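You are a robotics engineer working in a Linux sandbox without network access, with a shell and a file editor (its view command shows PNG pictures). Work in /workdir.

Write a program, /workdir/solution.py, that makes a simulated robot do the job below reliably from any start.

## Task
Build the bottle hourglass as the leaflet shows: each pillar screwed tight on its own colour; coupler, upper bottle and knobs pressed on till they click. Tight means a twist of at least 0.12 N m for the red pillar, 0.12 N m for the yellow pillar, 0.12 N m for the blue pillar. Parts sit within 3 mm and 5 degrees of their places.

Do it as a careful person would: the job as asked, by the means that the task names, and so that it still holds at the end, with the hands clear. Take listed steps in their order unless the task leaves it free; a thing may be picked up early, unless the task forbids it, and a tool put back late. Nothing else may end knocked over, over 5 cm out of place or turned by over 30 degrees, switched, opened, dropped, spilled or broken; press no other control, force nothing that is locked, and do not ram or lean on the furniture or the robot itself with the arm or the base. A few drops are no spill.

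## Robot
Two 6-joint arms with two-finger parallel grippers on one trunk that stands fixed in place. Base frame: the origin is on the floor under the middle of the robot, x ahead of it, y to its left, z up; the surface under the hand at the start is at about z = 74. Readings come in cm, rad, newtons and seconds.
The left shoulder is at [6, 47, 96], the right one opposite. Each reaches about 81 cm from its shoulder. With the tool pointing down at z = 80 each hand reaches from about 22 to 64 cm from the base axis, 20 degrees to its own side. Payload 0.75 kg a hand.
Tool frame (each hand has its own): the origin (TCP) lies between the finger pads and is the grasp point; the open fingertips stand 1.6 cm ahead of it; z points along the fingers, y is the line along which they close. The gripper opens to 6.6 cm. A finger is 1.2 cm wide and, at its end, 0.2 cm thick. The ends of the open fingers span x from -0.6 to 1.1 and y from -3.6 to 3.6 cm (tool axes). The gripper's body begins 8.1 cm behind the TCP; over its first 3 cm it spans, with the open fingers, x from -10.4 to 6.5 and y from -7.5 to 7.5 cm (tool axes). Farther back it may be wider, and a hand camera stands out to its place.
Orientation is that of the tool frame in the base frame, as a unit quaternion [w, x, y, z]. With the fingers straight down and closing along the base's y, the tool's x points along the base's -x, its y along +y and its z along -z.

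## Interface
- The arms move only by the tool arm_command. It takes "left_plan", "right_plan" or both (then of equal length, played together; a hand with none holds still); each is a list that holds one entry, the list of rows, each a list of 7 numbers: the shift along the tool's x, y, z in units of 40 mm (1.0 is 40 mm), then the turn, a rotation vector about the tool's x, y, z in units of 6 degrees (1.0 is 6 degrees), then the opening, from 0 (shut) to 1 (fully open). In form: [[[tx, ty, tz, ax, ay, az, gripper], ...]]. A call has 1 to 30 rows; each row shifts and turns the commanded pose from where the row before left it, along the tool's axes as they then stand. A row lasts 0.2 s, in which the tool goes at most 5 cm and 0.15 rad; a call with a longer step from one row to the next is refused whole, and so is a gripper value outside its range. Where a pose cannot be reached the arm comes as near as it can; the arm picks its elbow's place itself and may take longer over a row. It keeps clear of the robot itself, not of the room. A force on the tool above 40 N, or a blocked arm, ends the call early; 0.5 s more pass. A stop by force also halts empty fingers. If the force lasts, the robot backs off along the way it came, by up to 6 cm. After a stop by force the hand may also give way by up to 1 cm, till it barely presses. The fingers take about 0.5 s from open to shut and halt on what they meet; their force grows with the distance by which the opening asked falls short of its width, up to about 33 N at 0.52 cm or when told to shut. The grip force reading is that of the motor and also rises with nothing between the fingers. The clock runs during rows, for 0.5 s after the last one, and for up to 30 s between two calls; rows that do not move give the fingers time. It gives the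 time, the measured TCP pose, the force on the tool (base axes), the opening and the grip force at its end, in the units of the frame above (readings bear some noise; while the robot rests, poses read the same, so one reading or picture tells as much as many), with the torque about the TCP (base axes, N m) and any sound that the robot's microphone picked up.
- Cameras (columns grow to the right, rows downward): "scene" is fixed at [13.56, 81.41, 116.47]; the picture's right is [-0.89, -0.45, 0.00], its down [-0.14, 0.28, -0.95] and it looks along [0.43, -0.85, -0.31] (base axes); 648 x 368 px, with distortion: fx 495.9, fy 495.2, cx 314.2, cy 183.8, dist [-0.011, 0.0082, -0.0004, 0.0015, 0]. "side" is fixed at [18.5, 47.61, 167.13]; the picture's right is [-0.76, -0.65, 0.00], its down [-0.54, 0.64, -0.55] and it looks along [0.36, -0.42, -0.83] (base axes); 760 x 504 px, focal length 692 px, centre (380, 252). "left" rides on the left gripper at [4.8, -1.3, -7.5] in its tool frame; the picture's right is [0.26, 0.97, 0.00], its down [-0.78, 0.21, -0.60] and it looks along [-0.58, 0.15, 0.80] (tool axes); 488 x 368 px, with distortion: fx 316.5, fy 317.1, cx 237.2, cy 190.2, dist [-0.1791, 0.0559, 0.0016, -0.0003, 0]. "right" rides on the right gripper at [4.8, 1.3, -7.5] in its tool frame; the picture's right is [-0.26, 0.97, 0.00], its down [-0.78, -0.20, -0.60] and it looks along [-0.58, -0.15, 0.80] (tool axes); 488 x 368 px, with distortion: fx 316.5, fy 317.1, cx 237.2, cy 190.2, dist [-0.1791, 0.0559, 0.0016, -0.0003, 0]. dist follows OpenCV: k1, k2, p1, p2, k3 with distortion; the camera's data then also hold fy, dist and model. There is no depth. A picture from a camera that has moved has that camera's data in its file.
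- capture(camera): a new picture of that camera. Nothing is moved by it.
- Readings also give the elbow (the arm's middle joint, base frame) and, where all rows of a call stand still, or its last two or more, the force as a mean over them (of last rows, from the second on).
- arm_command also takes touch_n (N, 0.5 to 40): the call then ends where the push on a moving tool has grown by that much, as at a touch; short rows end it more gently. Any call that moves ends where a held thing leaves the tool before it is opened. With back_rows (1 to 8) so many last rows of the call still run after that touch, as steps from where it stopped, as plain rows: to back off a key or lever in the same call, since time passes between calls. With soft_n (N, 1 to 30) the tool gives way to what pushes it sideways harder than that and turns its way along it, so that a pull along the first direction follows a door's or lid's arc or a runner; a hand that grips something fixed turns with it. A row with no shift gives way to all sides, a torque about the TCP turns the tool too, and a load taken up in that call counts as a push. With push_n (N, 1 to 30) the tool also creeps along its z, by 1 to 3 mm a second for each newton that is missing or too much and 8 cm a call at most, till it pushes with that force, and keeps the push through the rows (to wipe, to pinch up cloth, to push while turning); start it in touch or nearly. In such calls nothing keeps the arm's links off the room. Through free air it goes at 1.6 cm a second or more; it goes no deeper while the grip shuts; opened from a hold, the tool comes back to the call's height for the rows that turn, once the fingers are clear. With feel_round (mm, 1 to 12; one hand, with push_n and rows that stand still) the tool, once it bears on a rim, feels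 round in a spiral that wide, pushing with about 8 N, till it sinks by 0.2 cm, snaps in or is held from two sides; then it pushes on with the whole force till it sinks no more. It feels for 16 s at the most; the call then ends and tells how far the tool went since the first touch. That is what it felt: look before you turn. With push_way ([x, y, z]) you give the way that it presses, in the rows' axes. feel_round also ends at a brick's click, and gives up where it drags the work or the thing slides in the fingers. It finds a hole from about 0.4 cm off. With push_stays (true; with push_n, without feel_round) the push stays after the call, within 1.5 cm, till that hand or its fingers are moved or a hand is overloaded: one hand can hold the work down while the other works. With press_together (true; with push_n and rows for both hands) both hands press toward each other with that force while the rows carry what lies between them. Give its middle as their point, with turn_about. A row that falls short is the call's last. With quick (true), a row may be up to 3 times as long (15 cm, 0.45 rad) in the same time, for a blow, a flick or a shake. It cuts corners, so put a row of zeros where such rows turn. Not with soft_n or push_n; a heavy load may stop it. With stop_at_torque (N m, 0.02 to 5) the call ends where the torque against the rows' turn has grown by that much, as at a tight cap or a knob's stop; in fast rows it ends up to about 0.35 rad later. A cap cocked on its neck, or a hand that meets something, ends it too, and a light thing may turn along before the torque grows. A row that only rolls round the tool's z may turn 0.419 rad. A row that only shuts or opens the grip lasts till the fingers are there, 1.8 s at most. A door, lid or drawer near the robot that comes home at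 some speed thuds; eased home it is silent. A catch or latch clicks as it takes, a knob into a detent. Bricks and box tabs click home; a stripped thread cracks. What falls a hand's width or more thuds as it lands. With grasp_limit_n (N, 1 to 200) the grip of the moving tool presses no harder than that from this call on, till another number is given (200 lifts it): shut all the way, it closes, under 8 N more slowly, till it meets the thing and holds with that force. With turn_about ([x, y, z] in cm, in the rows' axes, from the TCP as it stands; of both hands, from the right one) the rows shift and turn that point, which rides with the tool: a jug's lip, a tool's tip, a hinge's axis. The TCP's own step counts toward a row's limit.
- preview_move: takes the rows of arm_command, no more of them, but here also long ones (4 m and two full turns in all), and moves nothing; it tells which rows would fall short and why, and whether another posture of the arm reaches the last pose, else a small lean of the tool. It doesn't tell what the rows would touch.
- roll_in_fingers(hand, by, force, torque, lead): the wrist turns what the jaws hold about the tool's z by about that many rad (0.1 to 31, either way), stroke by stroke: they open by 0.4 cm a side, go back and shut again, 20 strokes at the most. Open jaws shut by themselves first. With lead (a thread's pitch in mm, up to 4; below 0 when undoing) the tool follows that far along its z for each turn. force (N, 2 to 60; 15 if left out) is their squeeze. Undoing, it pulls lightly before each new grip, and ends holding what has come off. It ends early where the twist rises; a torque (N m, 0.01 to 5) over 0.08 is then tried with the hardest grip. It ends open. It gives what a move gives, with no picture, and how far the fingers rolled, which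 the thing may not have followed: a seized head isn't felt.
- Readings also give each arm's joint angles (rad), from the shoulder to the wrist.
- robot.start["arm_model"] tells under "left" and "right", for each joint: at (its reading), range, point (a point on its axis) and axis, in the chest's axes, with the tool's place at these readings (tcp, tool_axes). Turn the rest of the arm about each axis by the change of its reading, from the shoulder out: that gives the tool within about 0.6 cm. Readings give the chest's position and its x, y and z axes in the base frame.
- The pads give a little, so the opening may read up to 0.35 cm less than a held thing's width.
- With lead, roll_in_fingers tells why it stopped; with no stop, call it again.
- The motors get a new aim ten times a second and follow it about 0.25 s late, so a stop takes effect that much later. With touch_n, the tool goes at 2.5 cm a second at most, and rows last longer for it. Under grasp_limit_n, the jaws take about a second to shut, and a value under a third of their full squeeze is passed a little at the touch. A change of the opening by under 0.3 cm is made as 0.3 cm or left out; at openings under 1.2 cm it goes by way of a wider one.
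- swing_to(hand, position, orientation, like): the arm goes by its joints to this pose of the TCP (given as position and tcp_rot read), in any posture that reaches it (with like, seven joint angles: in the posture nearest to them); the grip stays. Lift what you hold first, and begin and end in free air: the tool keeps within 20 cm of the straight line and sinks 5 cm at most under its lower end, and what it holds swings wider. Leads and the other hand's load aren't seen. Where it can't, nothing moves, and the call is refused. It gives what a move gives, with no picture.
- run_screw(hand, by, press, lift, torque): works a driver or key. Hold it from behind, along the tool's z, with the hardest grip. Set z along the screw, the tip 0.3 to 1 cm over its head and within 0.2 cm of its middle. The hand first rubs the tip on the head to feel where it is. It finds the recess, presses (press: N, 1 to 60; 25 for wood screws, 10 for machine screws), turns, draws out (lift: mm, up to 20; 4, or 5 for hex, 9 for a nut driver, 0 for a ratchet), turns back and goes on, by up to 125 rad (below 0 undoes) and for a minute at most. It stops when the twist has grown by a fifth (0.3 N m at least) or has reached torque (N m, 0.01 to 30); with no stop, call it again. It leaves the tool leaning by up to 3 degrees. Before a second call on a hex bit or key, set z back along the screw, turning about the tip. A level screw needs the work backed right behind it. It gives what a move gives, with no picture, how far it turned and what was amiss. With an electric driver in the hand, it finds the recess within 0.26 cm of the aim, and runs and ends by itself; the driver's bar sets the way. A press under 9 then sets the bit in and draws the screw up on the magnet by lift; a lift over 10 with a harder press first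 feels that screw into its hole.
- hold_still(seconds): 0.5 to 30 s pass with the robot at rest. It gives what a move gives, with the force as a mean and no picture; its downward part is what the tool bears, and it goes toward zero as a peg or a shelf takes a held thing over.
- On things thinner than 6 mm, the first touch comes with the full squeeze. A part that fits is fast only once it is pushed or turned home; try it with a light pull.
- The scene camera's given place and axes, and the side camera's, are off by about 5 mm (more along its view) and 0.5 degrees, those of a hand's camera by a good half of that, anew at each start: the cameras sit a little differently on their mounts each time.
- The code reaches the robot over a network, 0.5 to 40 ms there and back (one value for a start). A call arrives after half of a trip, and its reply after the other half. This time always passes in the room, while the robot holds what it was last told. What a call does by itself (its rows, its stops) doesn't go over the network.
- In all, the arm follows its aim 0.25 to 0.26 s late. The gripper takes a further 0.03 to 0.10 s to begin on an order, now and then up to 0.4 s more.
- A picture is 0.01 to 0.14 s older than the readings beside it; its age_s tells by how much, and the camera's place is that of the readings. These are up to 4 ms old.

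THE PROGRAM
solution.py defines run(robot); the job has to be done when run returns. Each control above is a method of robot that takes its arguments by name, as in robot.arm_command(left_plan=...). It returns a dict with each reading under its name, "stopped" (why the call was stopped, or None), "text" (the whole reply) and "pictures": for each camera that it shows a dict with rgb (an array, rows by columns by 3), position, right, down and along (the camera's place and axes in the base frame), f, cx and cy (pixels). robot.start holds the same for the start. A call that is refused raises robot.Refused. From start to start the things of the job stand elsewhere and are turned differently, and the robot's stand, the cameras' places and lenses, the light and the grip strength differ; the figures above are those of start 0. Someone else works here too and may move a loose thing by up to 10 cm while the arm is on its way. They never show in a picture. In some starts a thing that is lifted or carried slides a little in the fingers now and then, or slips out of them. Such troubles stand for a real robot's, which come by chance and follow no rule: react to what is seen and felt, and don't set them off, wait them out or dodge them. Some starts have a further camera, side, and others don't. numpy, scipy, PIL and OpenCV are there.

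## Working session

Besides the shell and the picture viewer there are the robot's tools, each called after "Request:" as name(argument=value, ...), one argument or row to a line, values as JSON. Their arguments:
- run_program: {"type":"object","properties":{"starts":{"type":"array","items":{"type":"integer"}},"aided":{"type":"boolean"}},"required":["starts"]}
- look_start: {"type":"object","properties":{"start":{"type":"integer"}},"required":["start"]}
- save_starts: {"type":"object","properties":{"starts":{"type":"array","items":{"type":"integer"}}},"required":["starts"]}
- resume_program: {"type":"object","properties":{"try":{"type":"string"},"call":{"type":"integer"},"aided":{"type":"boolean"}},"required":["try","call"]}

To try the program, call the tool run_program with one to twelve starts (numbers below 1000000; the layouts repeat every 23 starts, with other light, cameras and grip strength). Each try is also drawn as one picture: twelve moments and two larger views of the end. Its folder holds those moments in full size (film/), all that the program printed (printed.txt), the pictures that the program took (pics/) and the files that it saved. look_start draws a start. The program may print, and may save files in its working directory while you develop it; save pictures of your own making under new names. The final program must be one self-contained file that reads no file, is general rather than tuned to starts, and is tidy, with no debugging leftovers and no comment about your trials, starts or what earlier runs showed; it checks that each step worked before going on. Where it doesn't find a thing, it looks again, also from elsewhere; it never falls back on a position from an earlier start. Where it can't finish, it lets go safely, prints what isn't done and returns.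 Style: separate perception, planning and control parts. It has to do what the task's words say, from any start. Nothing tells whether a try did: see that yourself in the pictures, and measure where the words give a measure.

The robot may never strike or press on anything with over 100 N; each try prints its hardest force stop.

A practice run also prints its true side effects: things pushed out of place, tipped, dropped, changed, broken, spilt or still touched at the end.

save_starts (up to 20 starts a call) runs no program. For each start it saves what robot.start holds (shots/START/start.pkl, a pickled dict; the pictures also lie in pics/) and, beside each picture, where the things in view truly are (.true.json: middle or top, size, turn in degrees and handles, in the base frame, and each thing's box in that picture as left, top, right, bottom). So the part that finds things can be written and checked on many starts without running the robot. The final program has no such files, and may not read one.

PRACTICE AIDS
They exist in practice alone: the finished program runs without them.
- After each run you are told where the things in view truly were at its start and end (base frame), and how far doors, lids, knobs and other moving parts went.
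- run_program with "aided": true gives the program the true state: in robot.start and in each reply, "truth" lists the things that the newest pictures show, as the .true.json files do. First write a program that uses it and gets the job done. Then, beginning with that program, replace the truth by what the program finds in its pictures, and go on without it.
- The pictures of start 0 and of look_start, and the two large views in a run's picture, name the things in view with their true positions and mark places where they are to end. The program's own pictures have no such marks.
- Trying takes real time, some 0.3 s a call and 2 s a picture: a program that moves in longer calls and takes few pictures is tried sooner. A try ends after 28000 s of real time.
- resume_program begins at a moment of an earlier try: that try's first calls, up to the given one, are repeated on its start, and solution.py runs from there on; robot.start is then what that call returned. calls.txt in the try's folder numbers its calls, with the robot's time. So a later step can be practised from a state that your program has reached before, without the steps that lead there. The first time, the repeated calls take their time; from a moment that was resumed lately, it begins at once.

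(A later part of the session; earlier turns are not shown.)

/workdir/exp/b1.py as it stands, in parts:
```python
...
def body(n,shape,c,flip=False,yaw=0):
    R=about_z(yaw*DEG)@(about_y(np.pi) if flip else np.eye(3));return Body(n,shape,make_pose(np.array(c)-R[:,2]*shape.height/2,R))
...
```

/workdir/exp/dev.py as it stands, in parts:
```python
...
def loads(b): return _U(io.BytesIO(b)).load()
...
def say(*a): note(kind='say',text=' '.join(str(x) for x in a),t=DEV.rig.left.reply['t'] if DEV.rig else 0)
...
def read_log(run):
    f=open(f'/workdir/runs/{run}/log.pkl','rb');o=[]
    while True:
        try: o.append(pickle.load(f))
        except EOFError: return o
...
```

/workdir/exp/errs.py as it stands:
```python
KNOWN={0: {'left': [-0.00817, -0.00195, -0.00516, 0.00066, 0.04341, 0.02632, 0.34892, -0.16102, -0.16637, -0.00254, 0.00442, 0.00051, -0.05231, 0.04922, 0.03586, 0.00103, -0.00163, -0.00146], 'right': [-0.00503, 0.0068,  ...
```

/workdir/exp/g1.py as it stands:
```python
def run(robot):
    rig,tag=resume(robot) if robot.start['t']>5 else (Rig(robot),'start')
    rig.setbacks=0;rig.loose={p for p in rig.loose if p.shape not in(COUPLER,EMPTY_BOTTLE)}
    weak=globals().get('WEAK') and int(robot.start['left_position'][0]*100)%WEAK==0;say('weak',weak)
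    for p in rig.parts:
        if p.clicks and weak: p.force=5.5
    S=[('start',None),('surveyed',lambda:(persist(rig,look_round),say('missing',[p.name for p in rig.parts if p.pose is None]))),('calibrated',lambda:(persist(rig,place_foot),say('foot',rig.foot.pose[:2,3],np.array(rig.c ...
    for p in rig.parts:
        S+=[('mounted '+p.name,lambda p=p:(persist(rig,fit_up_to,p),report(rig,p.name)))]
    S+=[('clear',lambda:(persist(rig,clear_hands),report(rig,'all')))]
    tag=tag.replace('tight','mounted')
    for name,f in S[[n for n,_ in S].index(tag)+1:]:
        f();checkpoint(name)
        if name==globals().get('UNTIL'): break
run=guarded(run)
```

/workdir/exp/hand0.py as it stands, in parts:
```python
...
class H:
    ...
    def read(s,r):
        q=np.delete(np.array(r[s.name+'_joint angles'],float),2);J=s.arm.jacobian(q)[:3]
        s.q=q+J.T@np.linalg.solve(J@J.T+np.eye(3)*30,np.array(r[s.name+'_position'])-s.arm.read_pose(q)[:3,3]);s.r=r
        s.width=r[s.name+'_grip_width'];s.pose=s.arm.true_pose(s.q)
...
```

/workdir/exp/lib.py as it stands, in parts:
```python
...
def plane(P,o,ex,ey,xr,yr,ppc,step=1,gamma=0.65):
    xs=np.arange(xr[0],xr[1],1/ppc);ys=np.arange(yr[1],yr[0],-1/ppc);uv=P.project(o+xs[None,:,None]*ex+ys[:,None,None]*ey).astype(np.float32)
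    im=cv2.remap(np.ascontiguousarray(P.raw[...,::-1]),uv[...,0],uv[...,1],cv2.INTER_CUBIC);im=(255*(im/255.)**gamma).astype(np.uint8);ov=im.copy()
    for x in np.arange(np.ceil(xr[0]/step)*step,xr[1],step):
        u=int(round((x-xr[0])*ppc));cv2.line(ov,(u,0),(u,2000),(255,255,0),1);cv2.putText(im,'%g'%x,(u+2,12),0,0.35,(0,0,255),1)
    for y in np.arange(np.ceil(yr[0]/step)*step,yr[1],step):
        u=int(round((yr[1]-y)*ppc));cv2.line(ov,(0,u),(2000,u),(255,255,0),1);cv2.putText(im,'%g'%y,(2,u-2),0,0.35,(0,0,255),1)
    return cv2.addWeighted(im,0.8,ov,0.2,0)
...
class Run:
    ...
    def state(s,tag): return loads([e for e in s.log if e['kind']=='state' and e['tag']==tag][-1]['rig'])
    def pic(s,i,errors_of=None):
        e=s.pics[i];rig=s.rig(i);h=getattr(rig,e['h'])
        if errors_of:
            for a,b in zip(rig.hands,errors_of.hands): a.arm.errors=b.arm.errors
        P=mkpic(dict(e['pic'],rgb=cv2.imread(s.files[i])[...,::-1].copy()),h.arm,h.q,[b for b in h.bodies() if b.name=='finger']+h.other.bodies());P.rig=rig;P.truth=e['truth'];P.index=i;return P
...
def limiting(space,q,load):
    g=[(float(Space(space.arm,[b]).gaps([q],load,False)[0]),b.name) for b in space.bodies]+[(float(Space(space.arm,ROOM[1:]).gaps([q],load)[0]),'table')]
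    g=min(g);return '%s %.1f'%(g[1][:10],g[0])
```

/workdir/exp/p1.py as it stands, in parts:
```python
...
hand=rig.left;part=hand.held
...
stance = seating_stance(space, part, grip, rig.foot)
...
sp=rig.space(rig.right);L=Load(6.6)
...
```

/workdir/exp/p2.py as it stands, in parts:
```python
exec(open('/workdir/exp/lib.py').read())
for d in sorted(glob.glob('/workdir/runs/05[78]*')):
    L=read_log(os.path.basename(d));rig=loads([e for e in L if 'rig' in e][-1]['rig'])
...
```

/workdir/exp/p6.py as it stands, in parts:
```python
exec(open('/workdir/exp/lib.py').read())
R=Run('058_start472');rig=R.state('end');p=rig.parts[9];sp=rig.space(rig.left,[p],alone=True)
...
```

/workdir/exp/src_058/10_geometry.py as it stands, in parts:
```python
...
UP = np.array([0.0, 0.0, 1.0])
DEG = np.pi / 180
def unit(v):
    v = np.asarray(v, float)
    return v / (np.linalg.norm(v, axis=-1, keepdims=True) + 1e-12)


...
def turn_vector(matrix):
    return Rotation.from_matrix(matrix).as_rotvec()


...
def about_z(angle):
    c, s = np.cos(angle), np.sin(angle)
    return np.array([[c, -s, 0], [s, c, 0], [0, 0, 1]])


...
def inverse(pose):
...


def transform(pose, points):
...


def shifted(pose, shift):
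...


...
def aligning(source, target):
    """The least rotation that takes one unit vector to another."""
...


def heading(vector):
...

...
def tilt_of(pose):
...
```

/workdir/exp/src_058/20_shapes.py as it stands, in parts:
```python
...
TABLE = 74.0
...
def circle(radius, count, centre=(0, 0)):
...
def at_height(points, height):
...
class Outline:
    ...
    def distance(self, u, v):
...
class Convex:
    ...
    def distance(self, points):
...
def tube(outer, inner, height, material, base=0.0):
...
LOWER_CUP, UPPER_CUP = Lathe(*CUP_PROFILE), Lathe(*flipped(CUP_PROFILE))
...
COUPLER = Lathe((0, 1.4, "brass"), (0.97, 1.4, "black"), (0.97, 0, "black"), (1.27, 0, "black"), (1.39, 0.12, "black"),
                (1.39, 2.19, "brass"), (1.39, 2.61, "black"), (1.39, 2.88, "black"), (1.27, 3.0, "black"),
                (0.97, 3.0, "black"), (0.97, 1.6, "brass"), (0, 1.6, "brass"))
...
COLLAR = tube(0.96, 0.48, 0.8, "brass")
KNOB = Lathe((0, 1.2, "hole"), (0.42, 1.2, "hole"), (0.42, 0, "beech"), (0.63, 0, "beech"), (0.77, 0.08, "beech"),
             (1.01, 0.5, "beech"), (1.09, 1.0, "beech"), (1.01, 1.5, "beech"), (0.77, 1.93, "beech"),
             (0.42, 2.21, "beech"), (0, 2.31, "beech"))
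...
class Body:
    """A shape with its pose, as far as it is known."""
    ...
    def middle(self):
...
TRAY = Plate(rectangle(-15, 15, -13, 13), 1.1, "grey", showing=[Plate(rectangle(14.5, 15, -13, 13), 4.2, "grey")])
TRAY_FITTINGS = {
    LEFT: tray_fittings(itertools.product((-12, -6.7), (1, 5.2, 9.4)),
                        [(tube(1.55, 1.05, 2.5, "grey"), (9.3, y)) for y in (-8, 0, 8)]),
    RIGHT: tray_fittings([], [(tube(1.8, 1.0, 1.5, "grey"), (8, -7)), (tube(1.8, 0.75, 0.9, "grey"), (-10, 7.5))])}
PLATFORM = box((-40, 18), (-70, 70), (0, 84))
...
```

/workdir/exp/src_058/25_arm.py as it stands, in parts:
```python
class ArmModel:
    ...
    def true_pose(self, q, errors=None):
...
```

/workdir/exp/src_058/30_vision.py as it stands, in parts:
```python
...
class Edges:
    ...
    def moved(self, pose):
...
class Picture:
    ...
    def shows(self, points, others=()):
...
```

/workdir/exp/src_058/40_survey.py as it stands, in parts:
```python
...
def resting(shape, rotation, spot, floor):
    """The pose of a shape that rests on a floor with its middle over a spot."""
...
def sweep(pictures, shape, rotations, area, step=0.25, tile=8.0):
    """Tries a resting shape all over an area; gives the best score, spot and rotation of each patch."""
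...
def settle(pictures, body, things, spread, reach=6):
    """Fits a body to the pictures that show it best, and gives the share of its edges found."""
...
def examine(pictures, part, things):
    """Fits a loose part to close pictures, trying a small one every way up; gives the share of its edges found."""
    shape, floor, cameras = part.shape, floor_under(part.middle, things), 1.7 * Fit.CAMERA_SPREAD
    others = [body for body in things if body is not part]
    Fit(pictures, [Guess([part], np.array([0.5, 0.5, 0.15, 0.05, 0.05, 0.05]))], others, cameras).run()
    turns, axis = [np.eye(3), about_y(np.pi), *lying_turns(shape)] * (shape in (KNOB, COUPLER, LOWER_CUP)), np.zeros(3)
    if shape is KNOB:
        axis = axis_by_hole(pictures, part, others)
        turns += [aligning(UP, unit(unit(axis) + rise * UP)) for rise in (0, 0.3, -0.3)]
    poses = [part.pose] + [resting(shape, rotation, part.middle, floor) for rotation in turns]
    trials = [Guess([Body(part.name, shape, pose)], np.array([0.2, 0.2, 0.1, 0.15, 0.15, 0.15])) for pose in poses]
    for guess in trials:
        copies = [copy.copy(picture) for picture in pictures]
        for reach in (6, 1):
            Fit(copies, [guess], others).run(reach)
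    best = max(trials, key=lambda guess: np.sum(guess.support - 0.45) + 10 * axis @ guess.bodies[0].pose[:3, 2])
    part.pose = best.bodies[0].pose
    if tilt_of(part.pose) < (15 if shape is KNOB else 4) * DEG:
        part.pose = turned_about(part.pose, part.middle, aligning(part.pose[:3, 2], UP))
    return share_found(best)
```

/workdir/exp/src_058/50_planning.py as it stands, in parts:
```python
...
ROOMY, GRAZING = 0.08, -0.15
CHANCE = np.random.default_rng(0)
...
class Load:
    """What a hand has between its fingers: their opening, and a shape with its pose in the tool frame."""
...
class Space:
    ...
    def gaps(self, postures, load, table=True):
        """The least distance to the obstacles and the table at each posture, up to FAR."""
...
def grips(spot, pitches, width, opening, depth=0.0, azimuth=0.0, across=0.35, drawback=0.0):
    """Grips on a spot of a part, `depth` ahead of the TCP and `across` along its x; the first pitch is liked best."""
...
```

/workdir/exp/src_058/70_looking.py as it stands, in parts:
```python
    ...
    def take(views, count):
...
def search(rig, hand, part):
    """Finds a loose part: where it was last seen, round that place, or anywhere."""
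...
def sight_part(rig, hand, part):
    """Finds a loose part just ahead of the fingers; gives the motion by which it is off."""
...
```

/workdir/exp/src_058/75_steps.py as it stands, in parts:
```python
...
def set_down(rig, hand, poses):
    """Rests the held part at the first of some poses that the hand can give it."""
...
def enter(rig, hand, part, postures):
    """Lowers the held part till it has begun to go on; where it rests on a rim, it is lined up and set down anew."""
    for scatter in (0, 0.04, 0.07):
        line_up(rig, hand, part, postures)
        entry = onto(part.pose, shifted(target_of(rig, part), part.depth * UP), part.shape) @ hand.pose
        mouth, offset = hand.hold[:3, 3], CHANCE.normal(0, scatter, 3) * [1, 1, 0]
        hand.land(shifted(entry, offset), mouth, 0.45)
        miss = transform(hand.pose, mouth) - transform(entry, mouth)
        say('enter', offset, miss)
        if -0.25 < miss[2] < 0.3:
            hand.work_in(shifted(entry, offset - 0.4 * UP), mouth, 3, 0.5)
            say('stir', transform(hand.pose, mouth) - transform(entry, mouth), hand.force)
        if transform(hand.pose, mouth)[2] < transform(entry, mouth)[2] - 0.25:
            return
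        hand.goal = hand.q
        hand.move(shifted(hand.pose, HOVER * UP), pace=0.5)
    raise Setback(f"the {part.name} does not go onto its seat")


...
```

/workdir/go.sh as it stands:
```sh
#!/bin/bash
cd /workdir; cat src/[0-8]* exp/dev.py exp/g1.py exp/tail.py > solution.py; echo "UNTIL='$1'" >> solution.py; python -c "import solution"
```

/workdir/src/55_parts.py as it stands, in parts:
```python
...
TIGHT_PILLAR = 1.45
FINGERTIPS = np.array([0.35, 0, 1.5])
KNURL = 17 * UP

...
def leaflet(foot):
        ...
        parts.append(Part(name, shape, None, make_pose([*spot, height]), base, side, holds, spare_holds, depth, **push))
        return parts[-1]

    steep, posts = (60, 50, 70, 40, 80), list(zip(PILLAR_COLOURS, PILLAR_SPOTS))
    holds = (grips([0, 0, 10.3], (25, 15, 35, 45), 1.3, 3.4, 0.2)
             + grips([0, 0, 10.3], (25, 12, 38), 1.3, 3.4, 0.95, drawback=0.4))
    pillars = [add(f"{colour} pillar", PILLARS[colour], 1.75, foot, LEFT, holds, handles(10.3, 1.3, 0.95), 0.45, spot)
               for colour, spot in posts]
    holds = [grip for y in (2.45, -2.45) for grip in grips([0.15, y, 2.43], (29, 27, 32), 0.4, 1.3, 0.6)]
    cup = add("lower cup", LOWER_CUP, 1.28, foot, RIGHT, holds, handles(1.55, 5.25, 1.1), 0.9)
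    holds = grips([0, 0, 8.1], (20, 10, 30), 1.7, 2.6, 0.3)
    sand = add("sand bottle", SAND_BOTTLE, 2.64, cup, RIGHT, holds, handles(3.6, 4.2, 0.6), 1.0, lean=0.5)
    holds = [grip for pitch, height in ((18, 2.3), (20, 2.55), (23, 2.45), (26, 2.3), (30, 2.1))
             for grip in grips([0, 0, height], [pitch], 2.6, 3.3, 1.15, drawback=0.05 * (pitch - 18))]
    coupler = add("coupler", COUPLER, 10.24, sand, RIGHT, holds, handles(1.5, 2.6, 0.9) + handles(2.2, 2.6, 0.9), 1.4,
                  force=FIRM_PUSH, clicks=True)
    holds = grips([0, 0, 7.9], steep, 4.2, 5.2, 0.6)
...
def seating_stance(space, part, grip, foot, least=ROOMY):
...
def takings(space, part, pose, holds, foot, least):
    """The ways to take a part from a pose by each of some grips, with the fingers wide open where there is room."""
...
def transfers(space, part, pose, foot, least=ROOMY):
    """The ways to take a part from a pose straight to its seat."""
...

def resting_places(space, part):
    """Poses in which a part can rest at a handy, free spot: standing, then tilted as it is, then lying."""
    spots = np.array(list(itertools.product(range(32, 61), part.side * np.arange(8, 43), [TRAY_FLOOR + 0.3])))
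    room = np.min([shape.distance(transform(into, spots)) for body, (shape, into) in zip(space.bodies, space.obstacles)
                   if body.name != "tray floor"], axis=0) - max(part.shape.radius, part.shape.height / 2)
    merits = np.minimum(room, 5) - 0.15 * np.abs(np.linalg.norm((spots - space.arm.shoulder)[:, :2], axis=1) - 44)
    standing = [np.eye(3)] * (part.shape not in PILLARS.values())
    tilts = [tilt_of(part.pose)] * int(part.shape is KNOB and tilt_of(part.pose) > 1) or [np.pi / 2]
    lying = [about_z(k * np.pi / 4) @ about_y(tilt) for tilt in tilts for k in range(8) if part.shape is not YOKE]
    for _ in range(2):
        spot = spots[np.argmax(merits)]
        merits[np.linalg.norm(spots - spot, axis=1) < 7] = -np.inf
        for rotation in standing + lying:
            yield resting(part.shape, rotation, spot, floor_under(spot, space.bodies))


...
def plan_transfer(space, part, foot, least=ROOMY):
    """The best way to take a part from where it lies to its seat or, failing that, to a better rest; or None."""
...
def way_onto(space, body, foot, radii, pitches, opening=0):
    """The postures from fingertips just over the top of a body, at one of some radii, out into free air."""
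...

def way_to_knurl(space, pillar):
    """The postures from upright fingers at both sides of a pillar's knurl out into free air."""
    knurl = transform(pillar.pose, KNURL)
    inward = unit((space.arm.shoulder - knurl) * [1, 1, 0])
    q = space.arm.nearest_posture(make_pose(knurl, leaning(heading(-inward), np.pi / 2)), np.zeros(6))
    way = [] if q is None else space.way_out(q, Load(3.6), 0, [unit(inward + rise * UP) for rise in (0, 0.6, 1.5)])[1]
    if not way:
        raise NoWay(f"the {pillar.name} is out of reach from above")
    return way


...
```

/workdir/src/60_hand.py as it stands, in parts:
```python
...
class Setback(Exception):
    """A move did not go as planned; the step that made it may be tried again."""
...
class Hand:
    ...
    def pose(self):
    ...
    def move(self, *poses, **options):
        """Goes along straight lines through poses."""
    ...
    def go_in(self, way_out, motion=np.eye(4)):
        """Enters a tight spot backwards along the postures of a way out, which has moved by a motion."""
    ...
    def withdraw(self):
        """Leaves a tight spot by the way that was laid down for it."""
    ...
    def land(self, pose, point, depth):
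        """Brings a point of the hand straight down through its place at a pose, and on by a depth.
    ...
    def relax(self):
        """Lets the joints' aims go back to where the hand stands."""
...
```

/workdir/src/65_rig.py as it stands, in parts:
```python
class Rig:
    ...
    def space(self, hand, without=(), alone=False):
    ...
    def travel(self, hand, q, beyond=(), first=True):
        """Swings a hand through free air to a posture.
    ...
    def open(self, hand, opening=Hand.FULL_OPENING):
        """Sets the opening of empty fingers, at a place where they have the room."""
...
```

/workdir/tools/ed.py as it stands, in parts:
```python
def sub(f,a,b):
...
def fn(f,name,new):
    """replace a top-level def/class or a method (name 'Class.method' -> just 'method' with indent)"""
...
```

```bash
cd /workdir && cat > exp/p7.py <<'E'
exec(open('/workdir/exp/lib.py').read())
for d in sorted(glob.glob('/workdir/runs/05[78]*')):
    L=read_log(os.path.basename(d));
    for i,e in enumerate(L):
        if e['kind']=='say' and e['text'].startswith('took lower cup'):
            P=[x for x in L[i:] if x['kind']=='pic'][:2];a,b=loads(P[0]['rig']),loads(P[1]['rig'])
            pre=loads([x for x in L[:i] if x['kind']=='pic'][-1]['rig']).parts[3].pose
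            if b.right.held is None: 
                hb=[x for x in L[i:] if x['kind']=='say' and x['text'].startswith('bring')][0]['text'];print(d[-3:],e['text'][15:27],'y%.1f'%inverse(a.right.hold)[1,3],'tilt0 %.0f'%(tilt_of(pre)/DEG),'AWAY',hb);continue
            h0,h1=a.right.hold,b.right.hold
            ref=any(x['kind']=='say' and 'refused' in x['text'] for x in L[i:L.index(P[0]) if 0 else i+25])
            print(d[-3:],e['text'][15:27],'y%.1f'%inverse(h0)[1,3],'tilt0 %.0f'%(tilt_of(pre)/DEG),'rot',(turn_vector(aligning(h0[:3,2],h1[:3,2]))/DEG).round(0),'shift',(h1-h0)[:3,3].round(2),'refused'*ref)
E
python exp/p7.py
```

```text
231 0.29 0.4 29  y-2.5 tilt0 1 rot [ 0.  0. -0.] shift [ 0.19 -0.22  0.01] 
235 0.42 0.4 27  y2.5 tilt0 1 rot [ 0. -9. -1.] shift [-0.42  0.02  0.45] refused
236 5.3 5.25 55  y0.0 tilt0 1 AWAY bring [-0.03 -0.32  0.2   0.02 -0.05  0.  ]
236 0.36 0.4 32  y-2.5 tilt0 1 rot [-1.  1.  2.] shift [-0.07  0.15  0.22] 
237 0.28 0.4 29  y-2.5 tilt0 1 AWAY bring [ 0.17  0.71  0.71 -0.42  0.03 -0.  ]
237 0.36 0.4 29  y-2.5 tilt0 1 rot [-0.  3.  0.] shift [ 0.3  -0.02  0.08] 
246 0.38 0.4 27  y2.5 tilt0 0 AWAY bring [ 0.32  0.19  0.23 -0.3   0.01 -0.  ]
246 0.35 0.4 29  y2.5 tilt0 1 rot [ 1. -0. -2.] shift [-0.18 -0.08  0.39] refused
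247 0.4 0.4 27 0 y2.5 tilt0 1 rot [ 2. -9. -3.] shift [-0.51 -0.14  0.63] refused
248 0.41 0.4 29  y-2.5 tilt0 0 rot [ 1. -0. -1.] shift [-0.06 -0.22 -0.19] refused
250 0.43 0.4 32  y-2.5 tilt0 1 rot [-0. -2.  0.] shift [-0.22  0.04  0.07] refused
252 0.42 0.4 32  y-2.5 tilt0 1 rot [-0. -0.  0.] shift [ 0.   -0.04 -0.01] refused
460 0.39 0.4 27  y2.5 tilt0 0 rot [ 1. -4. -3.] shift [-0.19 -0.08  0.39] 
462 0.43 0.4 29  y-2.5 tilt0 0 rot [ 0. -5. -1.] shift [-0.13 -0.03  0.48] refused
464 0.37 0.4 27  y-2.5 tilt0 0 rot [-0. -5.  1.] shift [-0.15 -0.04  0.37] refused
465 0.42 0.4 27  y2.5 tilt0 1 rot [-1. -7.  2.] shift [0.16 0.   0.89] 
466 5.3 5.25 52  y0.0 tilt0 0 AWAY bring [-0.52  0.32  0.01  0.01  0.    0.  ]
466 0.4 0.4 29 0 y-2.5 tilt0 1 rot [-0.  1.  0.] shift [ 0.2  -0.29 -0.28] refused
471 0.38 0.4 27  y2.5 tilt0 0 AWAY bring [ 0.3  -0.07  0.1  -0.09  0.07 -0.  ]
471 0.4 0.4 27 0 y2.5 tilt0 0 AWAY bring [ 0.09 -0.17  0.56 -0.18  0.03 -0.  ]
471 0.4 0.4 27 0 y2.5 tilt0 0 AWAY bring [ 0.11 -0.13  0.2  -0.07  0.09  0.  ]
471 0.3 0.4 27 0 y2.5 tilt0 1 rot [-1.  1.  2.] shift [0.3 0.3 0.2] 
472 0.35 0.4 27  y-2.5 tilt0 1 rot [-2. -6.  3.] shift [-0.26  0.09  0.43] refused
473 0.36 0.4 29  y-2.5 tilt0 0 AWAY bring [ 0.   -0.09  0.01 -0.12 -0.02 -0.  ]
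473 0.41 0.4 27  y-2.5 tilt0 1 rot [-1. -7.  2.] shift [-0.32  0.01  0.6 ] 
474 0.31 0.4 27  y-2.5 tilt0 2 rot [-0.  3.  0.] shift [0.32 0.05 0.2 ] refused
476 0.24 0.4 29  y2.5 tilt0 0 rot [-1. -1.  1.] shift [0.14 0.17 0.33] 
```

```bash
cd /workdir && cat > exp/p8.py <<'E'
exec(open('/workdir/exp/lib.py').read())
R=Run('058_start465');i=[k for k in range(len(R.pics)) if R.rig(k).right.held is not None and R.rig(k).right.held.name=='lower cup'][1];h=R.rig(i).right.hold
print('pitch after',np.arcsin(-inverse(h)[2,2])/DEG)
for run in('058_start471','058_start473','058_start465'):
    rig=Run(run).state('mounted blue pillar');p=rig.parts[3];sp=rig.space(rig.right,[p],alone=True)
    for y in(2.45,-2.45):
        for pitch in(16,20,23,26,29,32,36,40,45):
            g=grips([0.15,y,2.43],[pitch],0.4,1.3,0.6)[0];st=seating_stance(sp,p,g,rig.foot,-0.6)
            print(pitch,st and '%.1f(%s)'%(st.merit,limiting(sp.solid,st.q,Load(1.3))),end=' | ')
        print()
E
python exp/p8.py
```

```text
pitch after 34.3657832978152
16 -0.0(table 0.0) | 20 0.6(table 0.7) | 23 0.4(blue pilla 0.5) | 26 0.2(blue pilla 0.3) | 29 -0.1(blue pilla 0.0) | 32 0.0(yellow pil 0.2) | 36 -0.5(yellow pil -0.3) | 40 None | 45 None | 
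16 -0.2(blue pilla -0.0) | 20 -0.1(blue pilla 0.1) | 23 0.4(blue pilla 0.5) | 26 0.1(blue pilla 0.3) | 29 -0.1(blue pilla 0.0) | 32 None | 36 -0.5(blue pilla -0.3) | 40 None | 45 None | 
16 None | 20 None | 23 None | 26 None | 29 None | 32 -0.5(blue pilla -0.3) | 36 None | 40 None | 45 None | 
16 -0.1(table 0.0) | 20 0.4(foot 0.6) | 23 0.5(foot 0.6) | 26 0.3(blue pilla 0.5) | 29 0.2(red pillar 0.3) | 32 0.1(red pillar 0.2) | 36 -0.4(red pillar -0.3) | 40 None | 45 None | 
16 -0.1(table 0.0) | 20 0.5(foot 0.7) | 23 0.5(foot 0.7) | 26 0.4(yellow pil 0.5) | 29 0.2(red pillar 0.3) | 32 0.1(red pillar 0.2) | 36 -0.5(red pillar -0.3) | 40 None | 45 None | 
16 None | 20 0.1(yellow pil 0.1) | 23 -0.0(yellow pil -0.0) | 26 -0.1(yellow pil -0.1) | 29 0.0(yellow pil 0.3) | 32 0.0(yellow pil 0.2) | 36 -0.4(yellow pil -0.3) | 40 None | 45 None | 
```

```bash
cd /workdir && cat > exp/p8.py <<'E'
exec(open('/workdir/exp/lib.py').read())
for run in('058_start471','058_start473','058_start465','058_start460','058_start462','058_start464','058_start472','058_start474'):
    rig=Run(run).state('mounted blue pillar');p=rig.parts[3];sp=rig.space(rig.right,[p],alone=True)
    for y in(2.45,-2.45):
        for pitch in(20,23,25,27,29):
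            g=grips([0.15,y,2.43],[pitch],0.4,1.3,0.6)[0];T=next(takings(sp,p,p.pose,[g],rig.foot,ROOMY),None)
            print(pitch,T and '%.1f(%s)'%(T.stance.merit,limiting(sp.solid,T.stance.q,Load(T.opening))[-9:]),end=' | ')
        print('  ',end='')
    print()
E
python exp/p8.py
```

```text
20 None | 23 0.6(table 0.6) | 25 0.8(table 1.0) | 27 0.8( wall 1.1) | 29 0.9( wall 0.9) |   20 None | 23 0.5(table 0.6) | 25 0.7(stand 0.8) | 27 0.8(floor 0.9) | 29 0.9( wall 1.2) |   
20 None | 23 0.6(table 0.6) | 25 0.7(table 1.0) | 27 0.8( wall 1.2) | 29 0.9( wall 1.2) |   20 None | 23 0.5(table 0.6) | 25 0.7(table 1.0) | 27 0.8(stand 1.2) | 29 0.9(stand 1.0) |   
20 None | 23 0.6(table 0.6) | 25 0.8(table 0.9) | 27 0.9(table 1.3) | 29 0.9( wall 1.3) |   20 None | 23 0.6(table 0.6) | 25 0.8(table 0.9) | 27 0.9(table 1.3) | 29 0.9( wall 1.7) |   
20 None | 23 0.5(table 0.6) | 25 0.7(table 1.0) | 27 0.8( wall 1.1) | 29 0.8( wall 1.0) |   20 None | 23 0.6(table 0.6) | 25 0.8(table 1.0) | 27 0.8( wall 1.2) | 29 0.9( wall 1.2) |   
20 None | 23 0.2(floor 0.3) | 25 0.5( wall 0.5) | 27 0.8( wall 0.8) | 29 0.9( wall 1.0) |   20 None | 23 0.1( wall 0.2) | 25 0.4(floor 0.7) | 27 0.6( wall 0.9) | 29 0.9( wall 1.0) |   
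20 None | 23 0.6(table 0.6) | 25 0.8(table 1.0) | 27 0.8(table 1.3) | 29 0.8( wall 1.5) |   20 None | 23 0.6(table 0.6) | 25 0.8(table 1.0) | 27 0.8(table 1.3) | 29 0.8(table 1.7) |   
20 None | 23 0.6(table 0.6) | 25 0.8(table 1.0) | 27 0.9( wall 1.2) | 29 0.9( wall 1.1) |   20 None | 23 0.5(table 0.6) | 25 0.7(table 1.0) | 27 0.8( wall 1.1) | 29 0.8( wall 1.1) |   
20 None | 23 0.5(table 0.6) | 25 0.7(table 1.0) | 27 0.8(table 1.4) | 29 0.8( wall 1.0) |   20 None | 23 0.6(table 0.6) | 25 0.8(table 1.0) | 27 0.8( wall 1.1) | 29 0.9( wall 1.0) |   
```

```bash
cd /workdir && cat > exp/p9.py <<'E'
exec(open('/workdir/exp/lib.py').read())
import re
num=lambda t:[float(x) for x in re.findall(r'-?\d+\.\d*(?:e-?\d+)?',t)]
D=[]
for d in sorted(glob.glob('/workdir/runs/05[5-9]*')):
    try: L=read_log(os.path.basename(d))
    except Exception: continue
    part=None;n=0
    for i,e in enumerate(L):
        if 'pose' in e: last={**globals().get('last',{}),e['h']:e['pose']}
        if e['kind']!='say': continue
        t=e['text']
        if t.startswith('took'): part=t[5:].split(' 0')[0];part='pillar' if 'pillar' in t and 'on the' not in t else t.split()[1];n=0
        if t.startswith('land'): land=num(t)
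        if t.startswith('enter'):
            v=num(t);nx=next(x['text'] for x in L[i+1:] if x['kind']=='say');z=num(nx)[2] if nx.startswith('stir') else v[5]
            T=last['left' if part in('pillar','collar','knob','yoke') else 'right'];a=heading(T[:3,2]);Rm=about_z(-a)[:2,:2]
            D.append(dict(run=d[-3:],part=part,n=n,pos=Rm@(np.array(v[:2])+land[:2]),h=land[3],miss=Rm@v[3:5],ok=v[5]<-0.25,ok2=z<-0.25));n+=1
for part in dict.fromkeys(d['part'] for d in D):
    A=[d for d in D if d['part']==part];print(part,len(A),'direct %.2f with stir %.2f'%(np.mean([d['ok'] for d in A]),np.mean([d['ok2'] for d in A])),'first %.2f'%np.mean([d['ok2'] for d in A if d['n']==0]))
    if part in('pillar','lower'):
        for nm,S in(('ok',[d for d in A if d['ok']]),('stir',[d for d in A if d['ok2'] and not d['ok']]),('fail',[d for d in A if not d['ok2']])):
            if S: print('  ',nm,len(S),'pos',np.mean([d['pos'] for d in S],0).round(3),np.std([d['pos'] for d in S],0).round(3),'h %.2f'%np.mean([d['h'] for d in S]),'miss',np.mean([d['miss'] for d in S],0),np.std([d['miss'] for d in S],0))
A=[d for d in D if d['part']=='pillar']
for k in(0,1):
    for lo,hi in((-1,-.06),(-.06,-.02),(-.02,.02),(.02,.06),(.06,1)):
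        S=[d['ok2'] for d in A if lo<d['pos'][k]<=hi];print(k,lo,hi,len(S),'%.2f'%np.mean(S))
E
python exp/p9.py
```

```text
Traceback (most recent call last):
  File "/workdir/exp/p9.py", line 18, in <module>
    D.append(dict(run=d[-3:],part=part,n=n,pos=Rm@(np.array(v[:2])+land[:2]),h=land[3],miss=Rm@v[3:5],ok=v[5]<-0.25,ok2=z<-0.25));n+=1
                                                                   ^^^^
NameError: name 'land' is not defined. Did you mean: 'Hand'?
```

```bash
cd /workdir && sed -i 's/05\[5-9\]/05[6-9]/; s/^D=\[\]/D=[];land=None/; s/if t.startswith(.enter.):/if t.startswith("enter") and land:/' exp/p9.py && python exp/p9.py
```

```text
pillar 127 direct 0.56 with stir 0.64 first 0.65
   ok 71 pos [-0.02  0.  ] [0.04 0.05] h 0.19 miss [0.01 0.01] [0.06 0.05]
   stir 10 pos [-0.02 -0.03] [0.05 0.02] h 0.17 miss [ 0.18 -0.02] [0.1  0.11]
   fail 46 pos [0.01 0.  ] [0.06 0.05] h 0.20 miss [ 0.3  -0.01] [0.11 0.08]
lower 41 direct 0.24 with stir 0.63 first 0.74
   ok 10 pos [ 0.01 -0.02] [0.03 0.05] h 0.23 miss [0.03 0.01] [0.07 0.05]
   stir 16 pos [-0.03  0.02] [0.04 0.04] h 0.21 miss [ 0.06 -0.07] [0.1  0.07]
   fail 15 pos [-0.01 -0.01] [0.12 0.04] h 0.21 miss [ 0.12 -0.1 ] [0.13 0.09]
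sand 28 direct 1.00 with stir 1.00 first 1.00
coupler 45 direct 0.49 with stir 0.71 first 0.82
empty 24 direct 1.00 with stir 1.00 first 1.00
upper 24 direct 0.92 with stir 1.00 first 1.00
yoke 24 direct 0.88 with stir 1.00 first 1.00
collar 68 direct 0.74 with stir 0.93 first 0.97
knob 103 direct 0.33 with stir 0.53 first 0.96
0 -1 -0.06 19 0.79
0 -0.06 -0.02 39 0.67
0 -0.02 0.02 32 0.72
0 0.02 0.06 23 0.61
0 0.06 1 14 0.21
1 -1 -0.06 13 0.62
1 -0.06 -0.02 34 0.71
1 -0.02 0.02 33 0.67
1 0.02 0.06 34 0.59
1 0.06 1 13 0.54
```

```bash
cd /workdir && cat > exp/p10.py <<'E'
exec(open('/workdir/exp/lib.py').read())
for d in sorted(glob.glob('/workdir/runs/05[78]*')):
    rig=Run(os.path.basename(d)).state('surveyed');t=rig.trays[0];y=rig.parts[8]
    print(d[-3:],transform(inverse(t.pose),y.pose[:3,3]).round(1),end='; ')
ims=[]
for run,i in(('058_start464',-1),('058_start464',-2),('058_start465',None),('058_start460',None)):
    R=Run(run)
    if i is None:
        def sc(k):
            P=R.pic(k);t=P.rig.trays[0];c=transform(t.pose,[[-2,-7,1]]);return P.shows(c)[0]/np.linalg.norm(P.camera[:3,3]-c[0])
        i=max(range(len(R.pics)-70,len(R.pics)),key=sc)
    P=R.pic(i%len(R.pics));t=P.rig.trays[0]
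    ims.append(plane(P,transform(t.pose,[0,0,0.6]),t.pose[:3,0],t.pose[:3,1],(-9,5),(-13,1),26))
cv2.imwrite('v/a.png',np.hstack(ims))
E
python exp/p10.py
```

```text
231 [-2.7 -5.6  1.5]; 235 [-3.  -5.2  1.6]; 236 [-16.2  42.3   1.9]; 237 [-3.  -5.3  1.6]; 246 [-2.5 -5.5  1.5]; 247 [-3.2 -5.1  1.8]; 248 [-2.7 -5.6  1.5]; 250 [-2.9 -5.6  1.6]; 252 [-3.4 -5.1  1.8]; 460 [-3.1 -5.1  1.6]; 462 [-3.1 -5.3  1.5]; 464 [-2.9 -5.1  1.5]; 465 [-2.4 -5.6  1.4]; 466 [-3.1 -5.1  1.6]; 471 [-3.  -5.2  1.6]; 472 [-2.9 -5.3  1.6]; 473 [-3.  -5.3  1.5]; 474 [-2.9 -5.2  1.7]; 476 [-2.8 -5.7  1.5]; 
```

View /workdir/v/a.png

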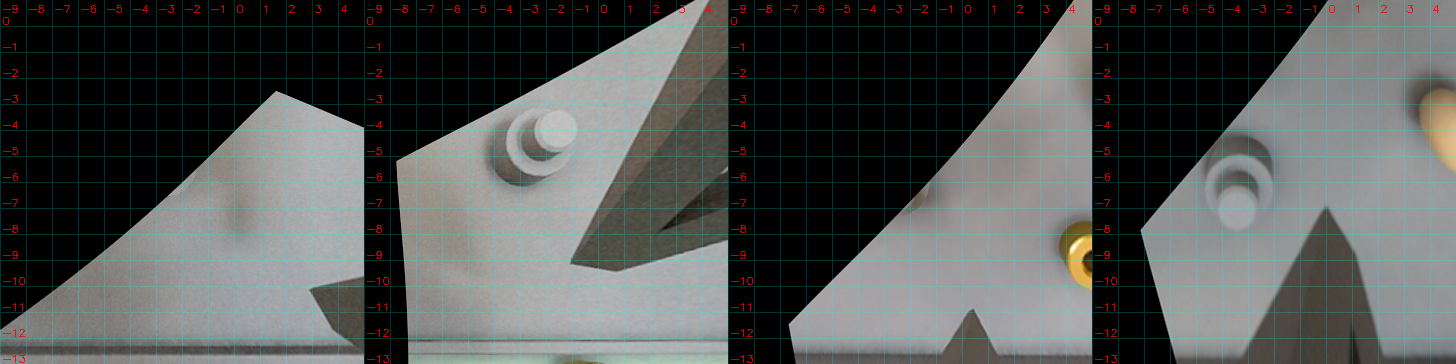

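```bash
cd /workdir && cat > /tmp/e.py <<'E'
exec(open('/workdir/tools/ed.py').read())
sub('20','''                        [(tube(1.55, 1.05, 2.5, "grey"), (9.3, y)) for y in (-8, 0, 8)]),''','''                        [(tube(1.55, 1.05, 2.5, "grey"), (9.3, y)) for y in (-8, 0, 8)]
                        + [(tube(radius, 0, height, "grey"), (-3, -5.3)) for radius, height in ((1.15, 0.85), (0.68, 1.9))]),''')
sub('55','[0.15, y, 2.43], (29, 27, 32)','[0.15, y, 2.43], (24, 22.5, 27, 30)')
sub('40','(shape in (KNOB, COUPLER, LOWER_CUP))','(shape in (KNOB, COLLAR, COUPLER, LOWER_CUP))')
sub('75','''    """Lowers the held part till it has begun to go on; where it rests on a rim, it is lined up and set down anew."""''','''    """Lowers the held part till it has begun to go on; where it rests on a rim, it is lined up and set down anew.

    It is aimed a little short, since on a rim it slides ahead as the wrist gives.
    """''')
sub('75','CHANCE.normal(0, scatter, 3) * [1, 1, 0]','(CHANCE.normal(0, scatter, 3) - 0.07 * hand.pose[:3, 2]) * [1, 1, 0]')
E
python /tmp/e.py; cat exp/m5.py; cat > exp/p11.py <<'E'
exec(open('/workdir/exp/lib.py').read())
R=Run('057_start236');rig=R.state('surveyed');print(len(rig.trays),[b.middle.round(1) for b in rig.trays if b.name=='tray floor'])
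E
python exp/p11.py
```

```text
# survey regression on recorded runs
import os; os.environ['OMP_NUM_THREADS']='1'; os.environ['OPENBLAS_NUM_THREADS']='1'
exec(open('/workdir/exp/lib.py').read())
cv2.setNumThreads(1)
from multiprocessing import Pool
def job(d):
    R=Run(os.path.basename(d));t=[e for e in R.log if e['kind']=='state' and e['tag']=='surveyed'][0]['t'];S=R.state('surveyed')
    hs=[p['h'][0] for p in R.pics if p['t']<=t];k=''.join(hs).index('rl')+1
    T=true_bodies(truth0(R.start%23),align(R,S));out=[]
    for h in S.hands:
        P=[R.pic(i) for i in range(k,len(hs)) if hs[i]==h.name[0]][:9];side=h.arm.side
        parts=[p for p in S.parts if p.side==side]
        for p in parts: p.pose=None
        fl=[b for b in S.trays if b.name=='tray floor' and b.pose[1,3]*side>0]
        if fl: out.append('tray %.2f'%settle(P,Body('tray',TRAY,fl[0].pose),[b for b in S.things if b not in S.trays],[0.5,0.5,0.03,0.002,0.002,0.05]))
        find_parts(P,parts,[(31,71),sorted((2*side,50*side))],S.things);low=1
        for p in parts:
            if p.pose is None: out.append(p.name+' MISSING');continue
            e=min([np.linalg.norm(b.middle-p.middle) for b in T if b.shape is p.shape or {b.shape,p.shape}=={LOWER_CUP,UPPER_CUP}] or [99]);ev=settle(P,Body('',p.shape,p.pose),[b for b in S.things if b is not p],[.1,.1,.1,.01,.01,.01])
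            if e>1.3: out.append('%s WRONG %.1f (%.2f)'%(p.name,e,ev))
            elif ev<0.57: out.append('%s %.2f'%(p.name[:5],ev))
    return R.name,out
if __name__=='__main__':
    with Pool(2) as P:
        for n,o in P.imap(job,sorted(glob.glob('/workdir/runs/'+sys.argv[1]))): print(n,*o,flush=True)
7 [array([ 53.3, -26.3,  74.2])]
```

```bash
cd /workdir && cat > exp/p11.py <<'E'
import os; os.environ['OMP_NUM_THREADS']='1'; os.environ['OPENBLAS_NUM_THREADS']='1'
exec(open('/workdir/exp/lib.py').read())
cv2.setNumThreads(1)
from multiprocessing import Pool
def job(d):
    R=Run(os.path.basename(d));t=[e for e in R.log if e['kind']=='state' and e['tag']=='surveyed'][0]['t'];S=R.state('surveyed')
    hs=[p['h'][0] for p in R.pics if p['t']<=t];k=''.join(hs).index('rl')+1;o=[]
    for h in S.hands:
        P=[R.pic(i) for i in range(k,len(hs)) if hs[i]==h.name[0]][:9];side=h.arm.side
        for p in P: p.arm.cast=np.ones(3,np.float32)
        sc=[]
        for _, spot, rotation in sweep(P, TRAY, [about_z(a * DEG) for a in range(-21, 22, 3)], [(46, 62), sorted((8 * side, 40 * side))], 0.5)[:3]:
            tray = Body("tray", TRAY, resting(TRAY, rotation, spot, TABLE))
            sc.append([settle(P, tray, [S.foot], [0.5, 0.5, 0.03, 0.002, 0.002, 0.05]) for _ in range(2)][-1])
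        o.append(np.array(sc))
    return R.name[-3:],o
with Pool(2) as P:
    for n,o in P.imap(job,sorted(glob.glob('/workdir/runs/05[78]*'))): print(n,*o,end=' | ')
E
time python exp/p11.py
```

```text
231 [0.72 0.72 0.37] [0.85 0.54 0.49] | 235 [0.69 0.76 0.37] [0.75 0.65 0.34] | 236 [0.76 0.46 0.4 ] [0.88 0.66 0.89] | 237 [0.74 0.32 0.47] [0.76 0.51 0.44] | 246 [0.65 0.65 0.35] [0.74 0.39 0.74] | 247 [0.69 0.75 0.38] [0.68 0.77 0.41] | 248 [0.63 0.3  0.42] [0.88 0.49 0.51] | 250 [0.81 0.56 0.43] [0.74 0.41 0.39] | 252 [0.79 0.54 0.75] [0.79 0.44 0.45] | 460 [0.72 0.46 0.31] [0.71 0.71 0.46] | 462 [0.81 0.81 0.49] [0.79 0.45 0.52] | 464 [0.77 0.43 0.38] [0.76 0.69 0.54] | 465 [0.76 0.78 0.46] [0.72 0.41 0.35] | 466 [0.8  0.5  0.82] [0.87 0.63 0.9 ] | 471 [0.75 0.7  0.32] [0.8  0.51 0.4 ] | 472 [0.67 0.63 0.42] [0.75 0.4  0.48] | 473 [0.78 0.46 0.34] [0.68 0.69 0.43] | 474 [0.74 0.68 0.36] [0.84 0.53 0.49] | 476 [0.67 0.72 0.35] [0.82 0.46 0.47] | 
real	0m27.389s
user	0m50.701s
sys	0m0.742s
```

```bash
cd /workdir && cat > /tmp/e.py <<'E'
exec(open('/workdir/tools/ed.py').read())
sub('55','''def way_to_knurl(space, pillar):''','''def plan_dragging(space, part, foot):
    """The way onto a part that is hemmed in and a free shift after which it can be taken, or None."""
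    try:
        way = way_onto(space, part, foot, [0], (65, 55, 46, 40))
    except NoWay:
        return None
    shifts = at_height(np.vstack([circle(2.5, 12), circle(5, 12)]), 0)
    room = room_at(space, part.middle + np.linspace(0, 1, 11)[:, None, None] * shifts)
    low = shifted(space.arm.true_pose(way[0]), -0.7 * UP)
    for k in np.argsort(0.2 * np.linalg.norm(shifts, axis=1) - room[-1]):
        line = space.arm.line(way[0], [low, shifted(low, shifts[k])])
        if (room[:, k].min() > min(room[0, k], part.shape.radius + 0.5) - 0.05 and line
                and space.gaps(line, Load(0)).min() > GRAZING and any(transfers(space, part, shifted(part.pose, shifts[k]), foot))):
            return way, shifts[k]
    return None


def way_to_knurl(space, pillar):''')
sub('55','''    room = np.min([shape.distance(transform(into, spots)) for body, (shape, into) in zip(space.bodies, space.obstacles)
                   if body.name != "tray floor"], axis=0) - max(part.shape.radius, part.shape.height / 2)
''','''    room = room_at(space, spots) - max(part.shape.radius, part.shape.height / 2)
''')
sub('55','''def resting_places(space, part):''','''def room_at(space, spots):
    """The distance from spots to the nearest thing that is no floor."""
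    return np.min([shape.distance(transform(into, spots)) for body, (shape, into) in zip(space.bodies, space.obstacles)
                   if body.name != "tray floor"], axis=0)


def resting_places(space, part):''')
fn('75','pick','''
def drag(rig, hand, part, way, shift):
    """Drags a collar along, with a corner of the shut fingertips in its hole."""
    rig.open(hand, 0)
    rig.travel(hand, way[-1], way)
    hand.go_in(way, sight_part(rig, hand, part))
    sight_part(rig, hand, part)
    entry = shifted(hand.pose, transform(part.pose, part.shape.height * UP) - transform(hand.pose, FINGER_CORNER))
    hand.land(entry, FINGER_CORNER, 0.35)
    end = shifted(hand.pose, shift)
    hand.way_out = [shifted(pose, shift) for pose in [hand.pose, *hand.way_out]]
    hand.move(end, pace=0.4, force=2 * unit(shift) - 4 * UP)
    say('dragged', shift, (hand.pose - end)[:3, 3], (hand.pose - entry)[:3, 3])
    part.pose = shifted(part.pose, shift)
    hand.relax()
    hand.withdraw()


def pick(rig, hand, part):
    """Takes a part that has been found so that it can be seated; one that lies badly is first moved."""
    for count in range(4):
        space = rig.space(hand, [part], alone=True)
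        transfer = plan_transfer(space, part, rig.foot)
        hemmed_in = part.shape is COLLAR and (transfer is None or count == 0 and rig.setbacks % 3 == 2)
        dragging = hemmed_in and plan_dragging(space, part, rig.foot)
        if dragging:
            drag(rig, hand, part, *dragging)
        else:
            transfer = transfer or plan_transfer(space, part, rig.foot, GRAZING)
            if transfer is None:
                break
            take(rig, hand, part, transfer)
            if transfer.rest is None:
                return
            set_down(rig, hand, [transfer.rest])
        search(rig, hand, part)
    raise Setback(f"the {part.name} cannot be taken as it lies")
''')
sub('55','FINGERTIPS = np.array([0.35, 0, 1.5])\n','FINGERTIPS, FINGER_CORNER = np.array([0.35, 0, 1.5]), np.array([0.85, 0, 1.47])\n')
E
python /tmp/e.py; cat > exp/p12.py <<'E'
exec(open('/workdir/exp/lib.py').read())
for run,k in(('058_start472',9),('058_start464',11)):
    R=Run(run);rig=R.state('end');p=rig.parts[k]
    if k==11:
        P=[R.pic(len(R.pics)-j) for j in(1,2)];print(examine(P,p,rig.things),p.pose[:3,3],tilt_of(p.pose))
    sp=rig.space(rig.left,[p],alone=True);t=time.time();T=plan_transfer(sp,p,rig.foot);print(T and T.stance.merit,time.time()-t)
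    D=plan_dragging(sp,p,rig.foot);print(D and (D[1],sp.arm.true_pose(D[0][0])[:3,2]),time.time()-t)
E
python exp/p12.py; python tools/says.py 058_start472 '#' | tail -4;  python tools/says.py 058_start464 '#' | tail -4
```

```text
None 0.22470569610595703
None 0.3951230049133301
0.7770515350995949 [56.06  4.58 74.08] 0.0
None 0.8951756954193115
(array([-2.5 , -4.33,  0.  ]), array([ 0.3 , -0.3 , -0.91])) 1.5055201053619385
1039 # mounted upper cup (call 788, pic 182)
1093 # mounted yoke (call 827, pic 193)
1156 # end (call 883, pic 213)
1156 # end (call 883, pic 213)
1131 # mounted collar on the red pillar (call 863, pic 219)
1182 # mounted collar on the yellow pillar (call 900, pic 229)
1216 # end (call 936, pic 245)
1216 # end (call 936, pic 245)
```

```bash
cd /workdir && cat > exp/p12.py <<'E'
exec(open('/workdir/exp/lib.py').read())
R=Run('058_start472');rig=R.state('end');p=rig.parts[9];space=sp=rig.space(rig.left,[p],alone=True);part=p
for pit in(65,55,46,40,35):
  try: way=way_onto(sp,p,rig.foot,[0],(pit,))
  except NoWay: print(pit,'noway');continue
  print(pit,heading(sp.arm.true_pose(way[0])[:3,2])/DEG,way[0],limiting(sp,way[0],Load(0)))
  shifts = at_height(np.vstack([circle(2.5, 12), circle(5, 12)]), 0)
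  room = room_at(space, part.middle + np.linspace(0, 1, 11)[:, None, None] * shifts)
  low = shifted(space.arm.true_pose(way[0]), -0.7 * UP)
  for k in np.argsort(0.2 * np.linalg.norm(shifts, axis=1) - room[-1])[:9]:
        line = space.arm.line(way[0], [low, shifted(low, shifts[k])])
        print('  ',shifts[k],room[0,k].round(1),room[:,k].min().round(1),line and space.gaps(line,Load(0)).min().round(2),any(transfers(space, part, shifted(part.pose, shifts[k]), rig.foot)))
E
python exp/p12.py
```

```text
65 noway
55 -30.041206746181757 [ 0.59  1.16  0.73 -0.12  0.67  0.06] tray wall 0.5
   [-0. -5.  0.] 1.0 1.0 None False
   [-2.5  -4.33  0.  ] 1.0 1.0 None True
   [ 2.5  -4.33  0.  ] 1.0 1.0 None False
   [-0.  -2.5  0. ] 1.0 1.0 None True
   [-1.25 -2.17  0.  ] 1.0 1.0 None True
   [ 1.25 -2.17  0.  ] 1.0 1.0 None False
   [-4.33 -2.5   0.  ] 1.0 1.0 None True
   [ 4.33 -2.5   0.  ] 1.0 1.0 None False
   [-2.17 -1.25  0.  ] 1.0 1.0 None True
46 -22.541206746179338 [ 0.63  1.08  0.96 -0.5   0.4   0.54] tray wall 0.5
   [-0. -5.  0.] 1.0 1.0 None False
   [-2.5  -4.33  0.  ] 1.0 1.0 0.13 True
   [ 2.5  -4.33  0.  ] 1.0 1.0 None False
   [-0.  -2.5  0. ] 1.0 1.0 None True
   [-1.25 -2.17  0.  ] 1.0 1.0 0.13 True
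   [ 1.25 -2.17  0.  ] 1.0 1.0 None False
   [-4.33 -2.5   0.  ] 1.0 1.0 0.13 True
   [ 4.33 -2.5   0.  ] 1.0 1.0 None False
   [-2.17 -1.25  0.  ] 1.0 1.0 0.13 True
40 -7.541206746172233 [ 0.71  1.12  0.93 -1.05  0.54  1.27] tray wall 0.6
   [-0. -5.  0.] 1.0 1.0 None False
   [-2.5  -4.33  0.  ] 1.0 1.0 None True
   [ 2.5  -4.33  0.  ] 1.0 1.0 None False
   [-0.  -2.5  0. ] 1.0 1.0 None True
   [-1.25 -2.17  0.  ] 1.0 1.0 0.16 True
   [ 1.25 -2.17  0.  ] 1.0 1.0 None False
   [-4.33 -2.5   0.  ] 1.0 1.0 0.16 True
   [ 4.33 -2.5   0.  ] 1.0 1.0 None False
   [-2.17 -1.25  0.  ] 1.0 1.0 0.16 True
35 -15.041206746181407 [ 0.68  1.08  1.09 -1.46  0.36  1.59] tray wall 0.5
   [-0. -5.  0.] 1.0 1.0 None False
   [-2.5  -4.33  0.  ] 1.0 1.0 0.03 True
   [ 2.5  -4.33  0.  ] 1.0 1.0 None False
   [-0.  -2.5  0. ] 1.0 1.0 0.03 True
   [-1.25 -2.17  0.  ] 1.0 1.0 0.03 True
   [ 1.25 -2.17  0.  ] 1.0 1.0 None False
   [-4.33 -2.5   0.  ] 1.0 1.0 0.03 True
   [ 4.33 -2.5   0.  ] 1.0 1.0 None False
   [-2.17 -1.25  0.  ] 1.0 1.0 0.03 True
```

```bash
cd /workdir && cat > /tmp/e.py <<'E'
exec(open('/workdir/tools/ed.py').read())
fn('55','plan_dragging','''
def plan_dragging(space, part, foot):
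    """The way onto a part that is hemmed in and a free shift after which it can be taken, or None."""
    shifts = at_height(np.vstack([circle(2.5, 12), circle(5, 12)]), 0)
    room = room_at(space, part.middle + np.linspace(0, 1, 11)[:, None, None] * shifts)
    free = room.min(0) > np.minimum(room[0], part.shape.radius + 0.5) - 0.05
    shifts = shifts[free][np.argsort(0.2 * np.linalg.norm(shifts, axis=1)[free] - room[-1, free])]
    for pitch in (62, 52, 44, 38):
        with contextlib.suppress(NoWay):
            way = way_onto(space, part, foot, [0], [pitch])
            low = shifted(space.arm.true_pose(way[0]), -0.7 * UP)
            for shift in shifts:
                line = space.arm.line(way[0], [low, shifted(low, shift)])
                if line and space.gaps(line, Load(0)).min() > GRAZING and any(transfers(space, part, shifted(part.pose, shift), foot)):
                    return way, shift
    return None
''')
E
python /tmp/e.py; cat > exp/p12.py <<'E'
exec(open('/workdir/exp/lib.py').read())
R=Run('058_start472');rig=R.state('end');p=rig.parts[9]
sp=rig.space(rig.left,[p],alone=True);t=time.time()
D=plan_dragging(sp,p,rig.foot);print(D and (D[1],sp.arm.true_pose(D[0][0])[:3,2]),time.time()-t)
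E
python exp/p12.py; cat >> exp/dev.py <<'E'
def refresh_trays(rig):
    F=[b for b in rig.trays if b.name=='tray floor'];rig.trays=[Body(b.name,b.shape,f.pose@b.pose) for f in F for b in TRAY_FITTINGS[1 if f.pose[1,3]>0 else -1]]
E
./go.sh 'mounted collar on the yellow pillar'
```

```text
(array([-1.25, -2.17,  0.  ]), array([ 0.57, -0.24, -0.79])) 0.5864176750183105
```

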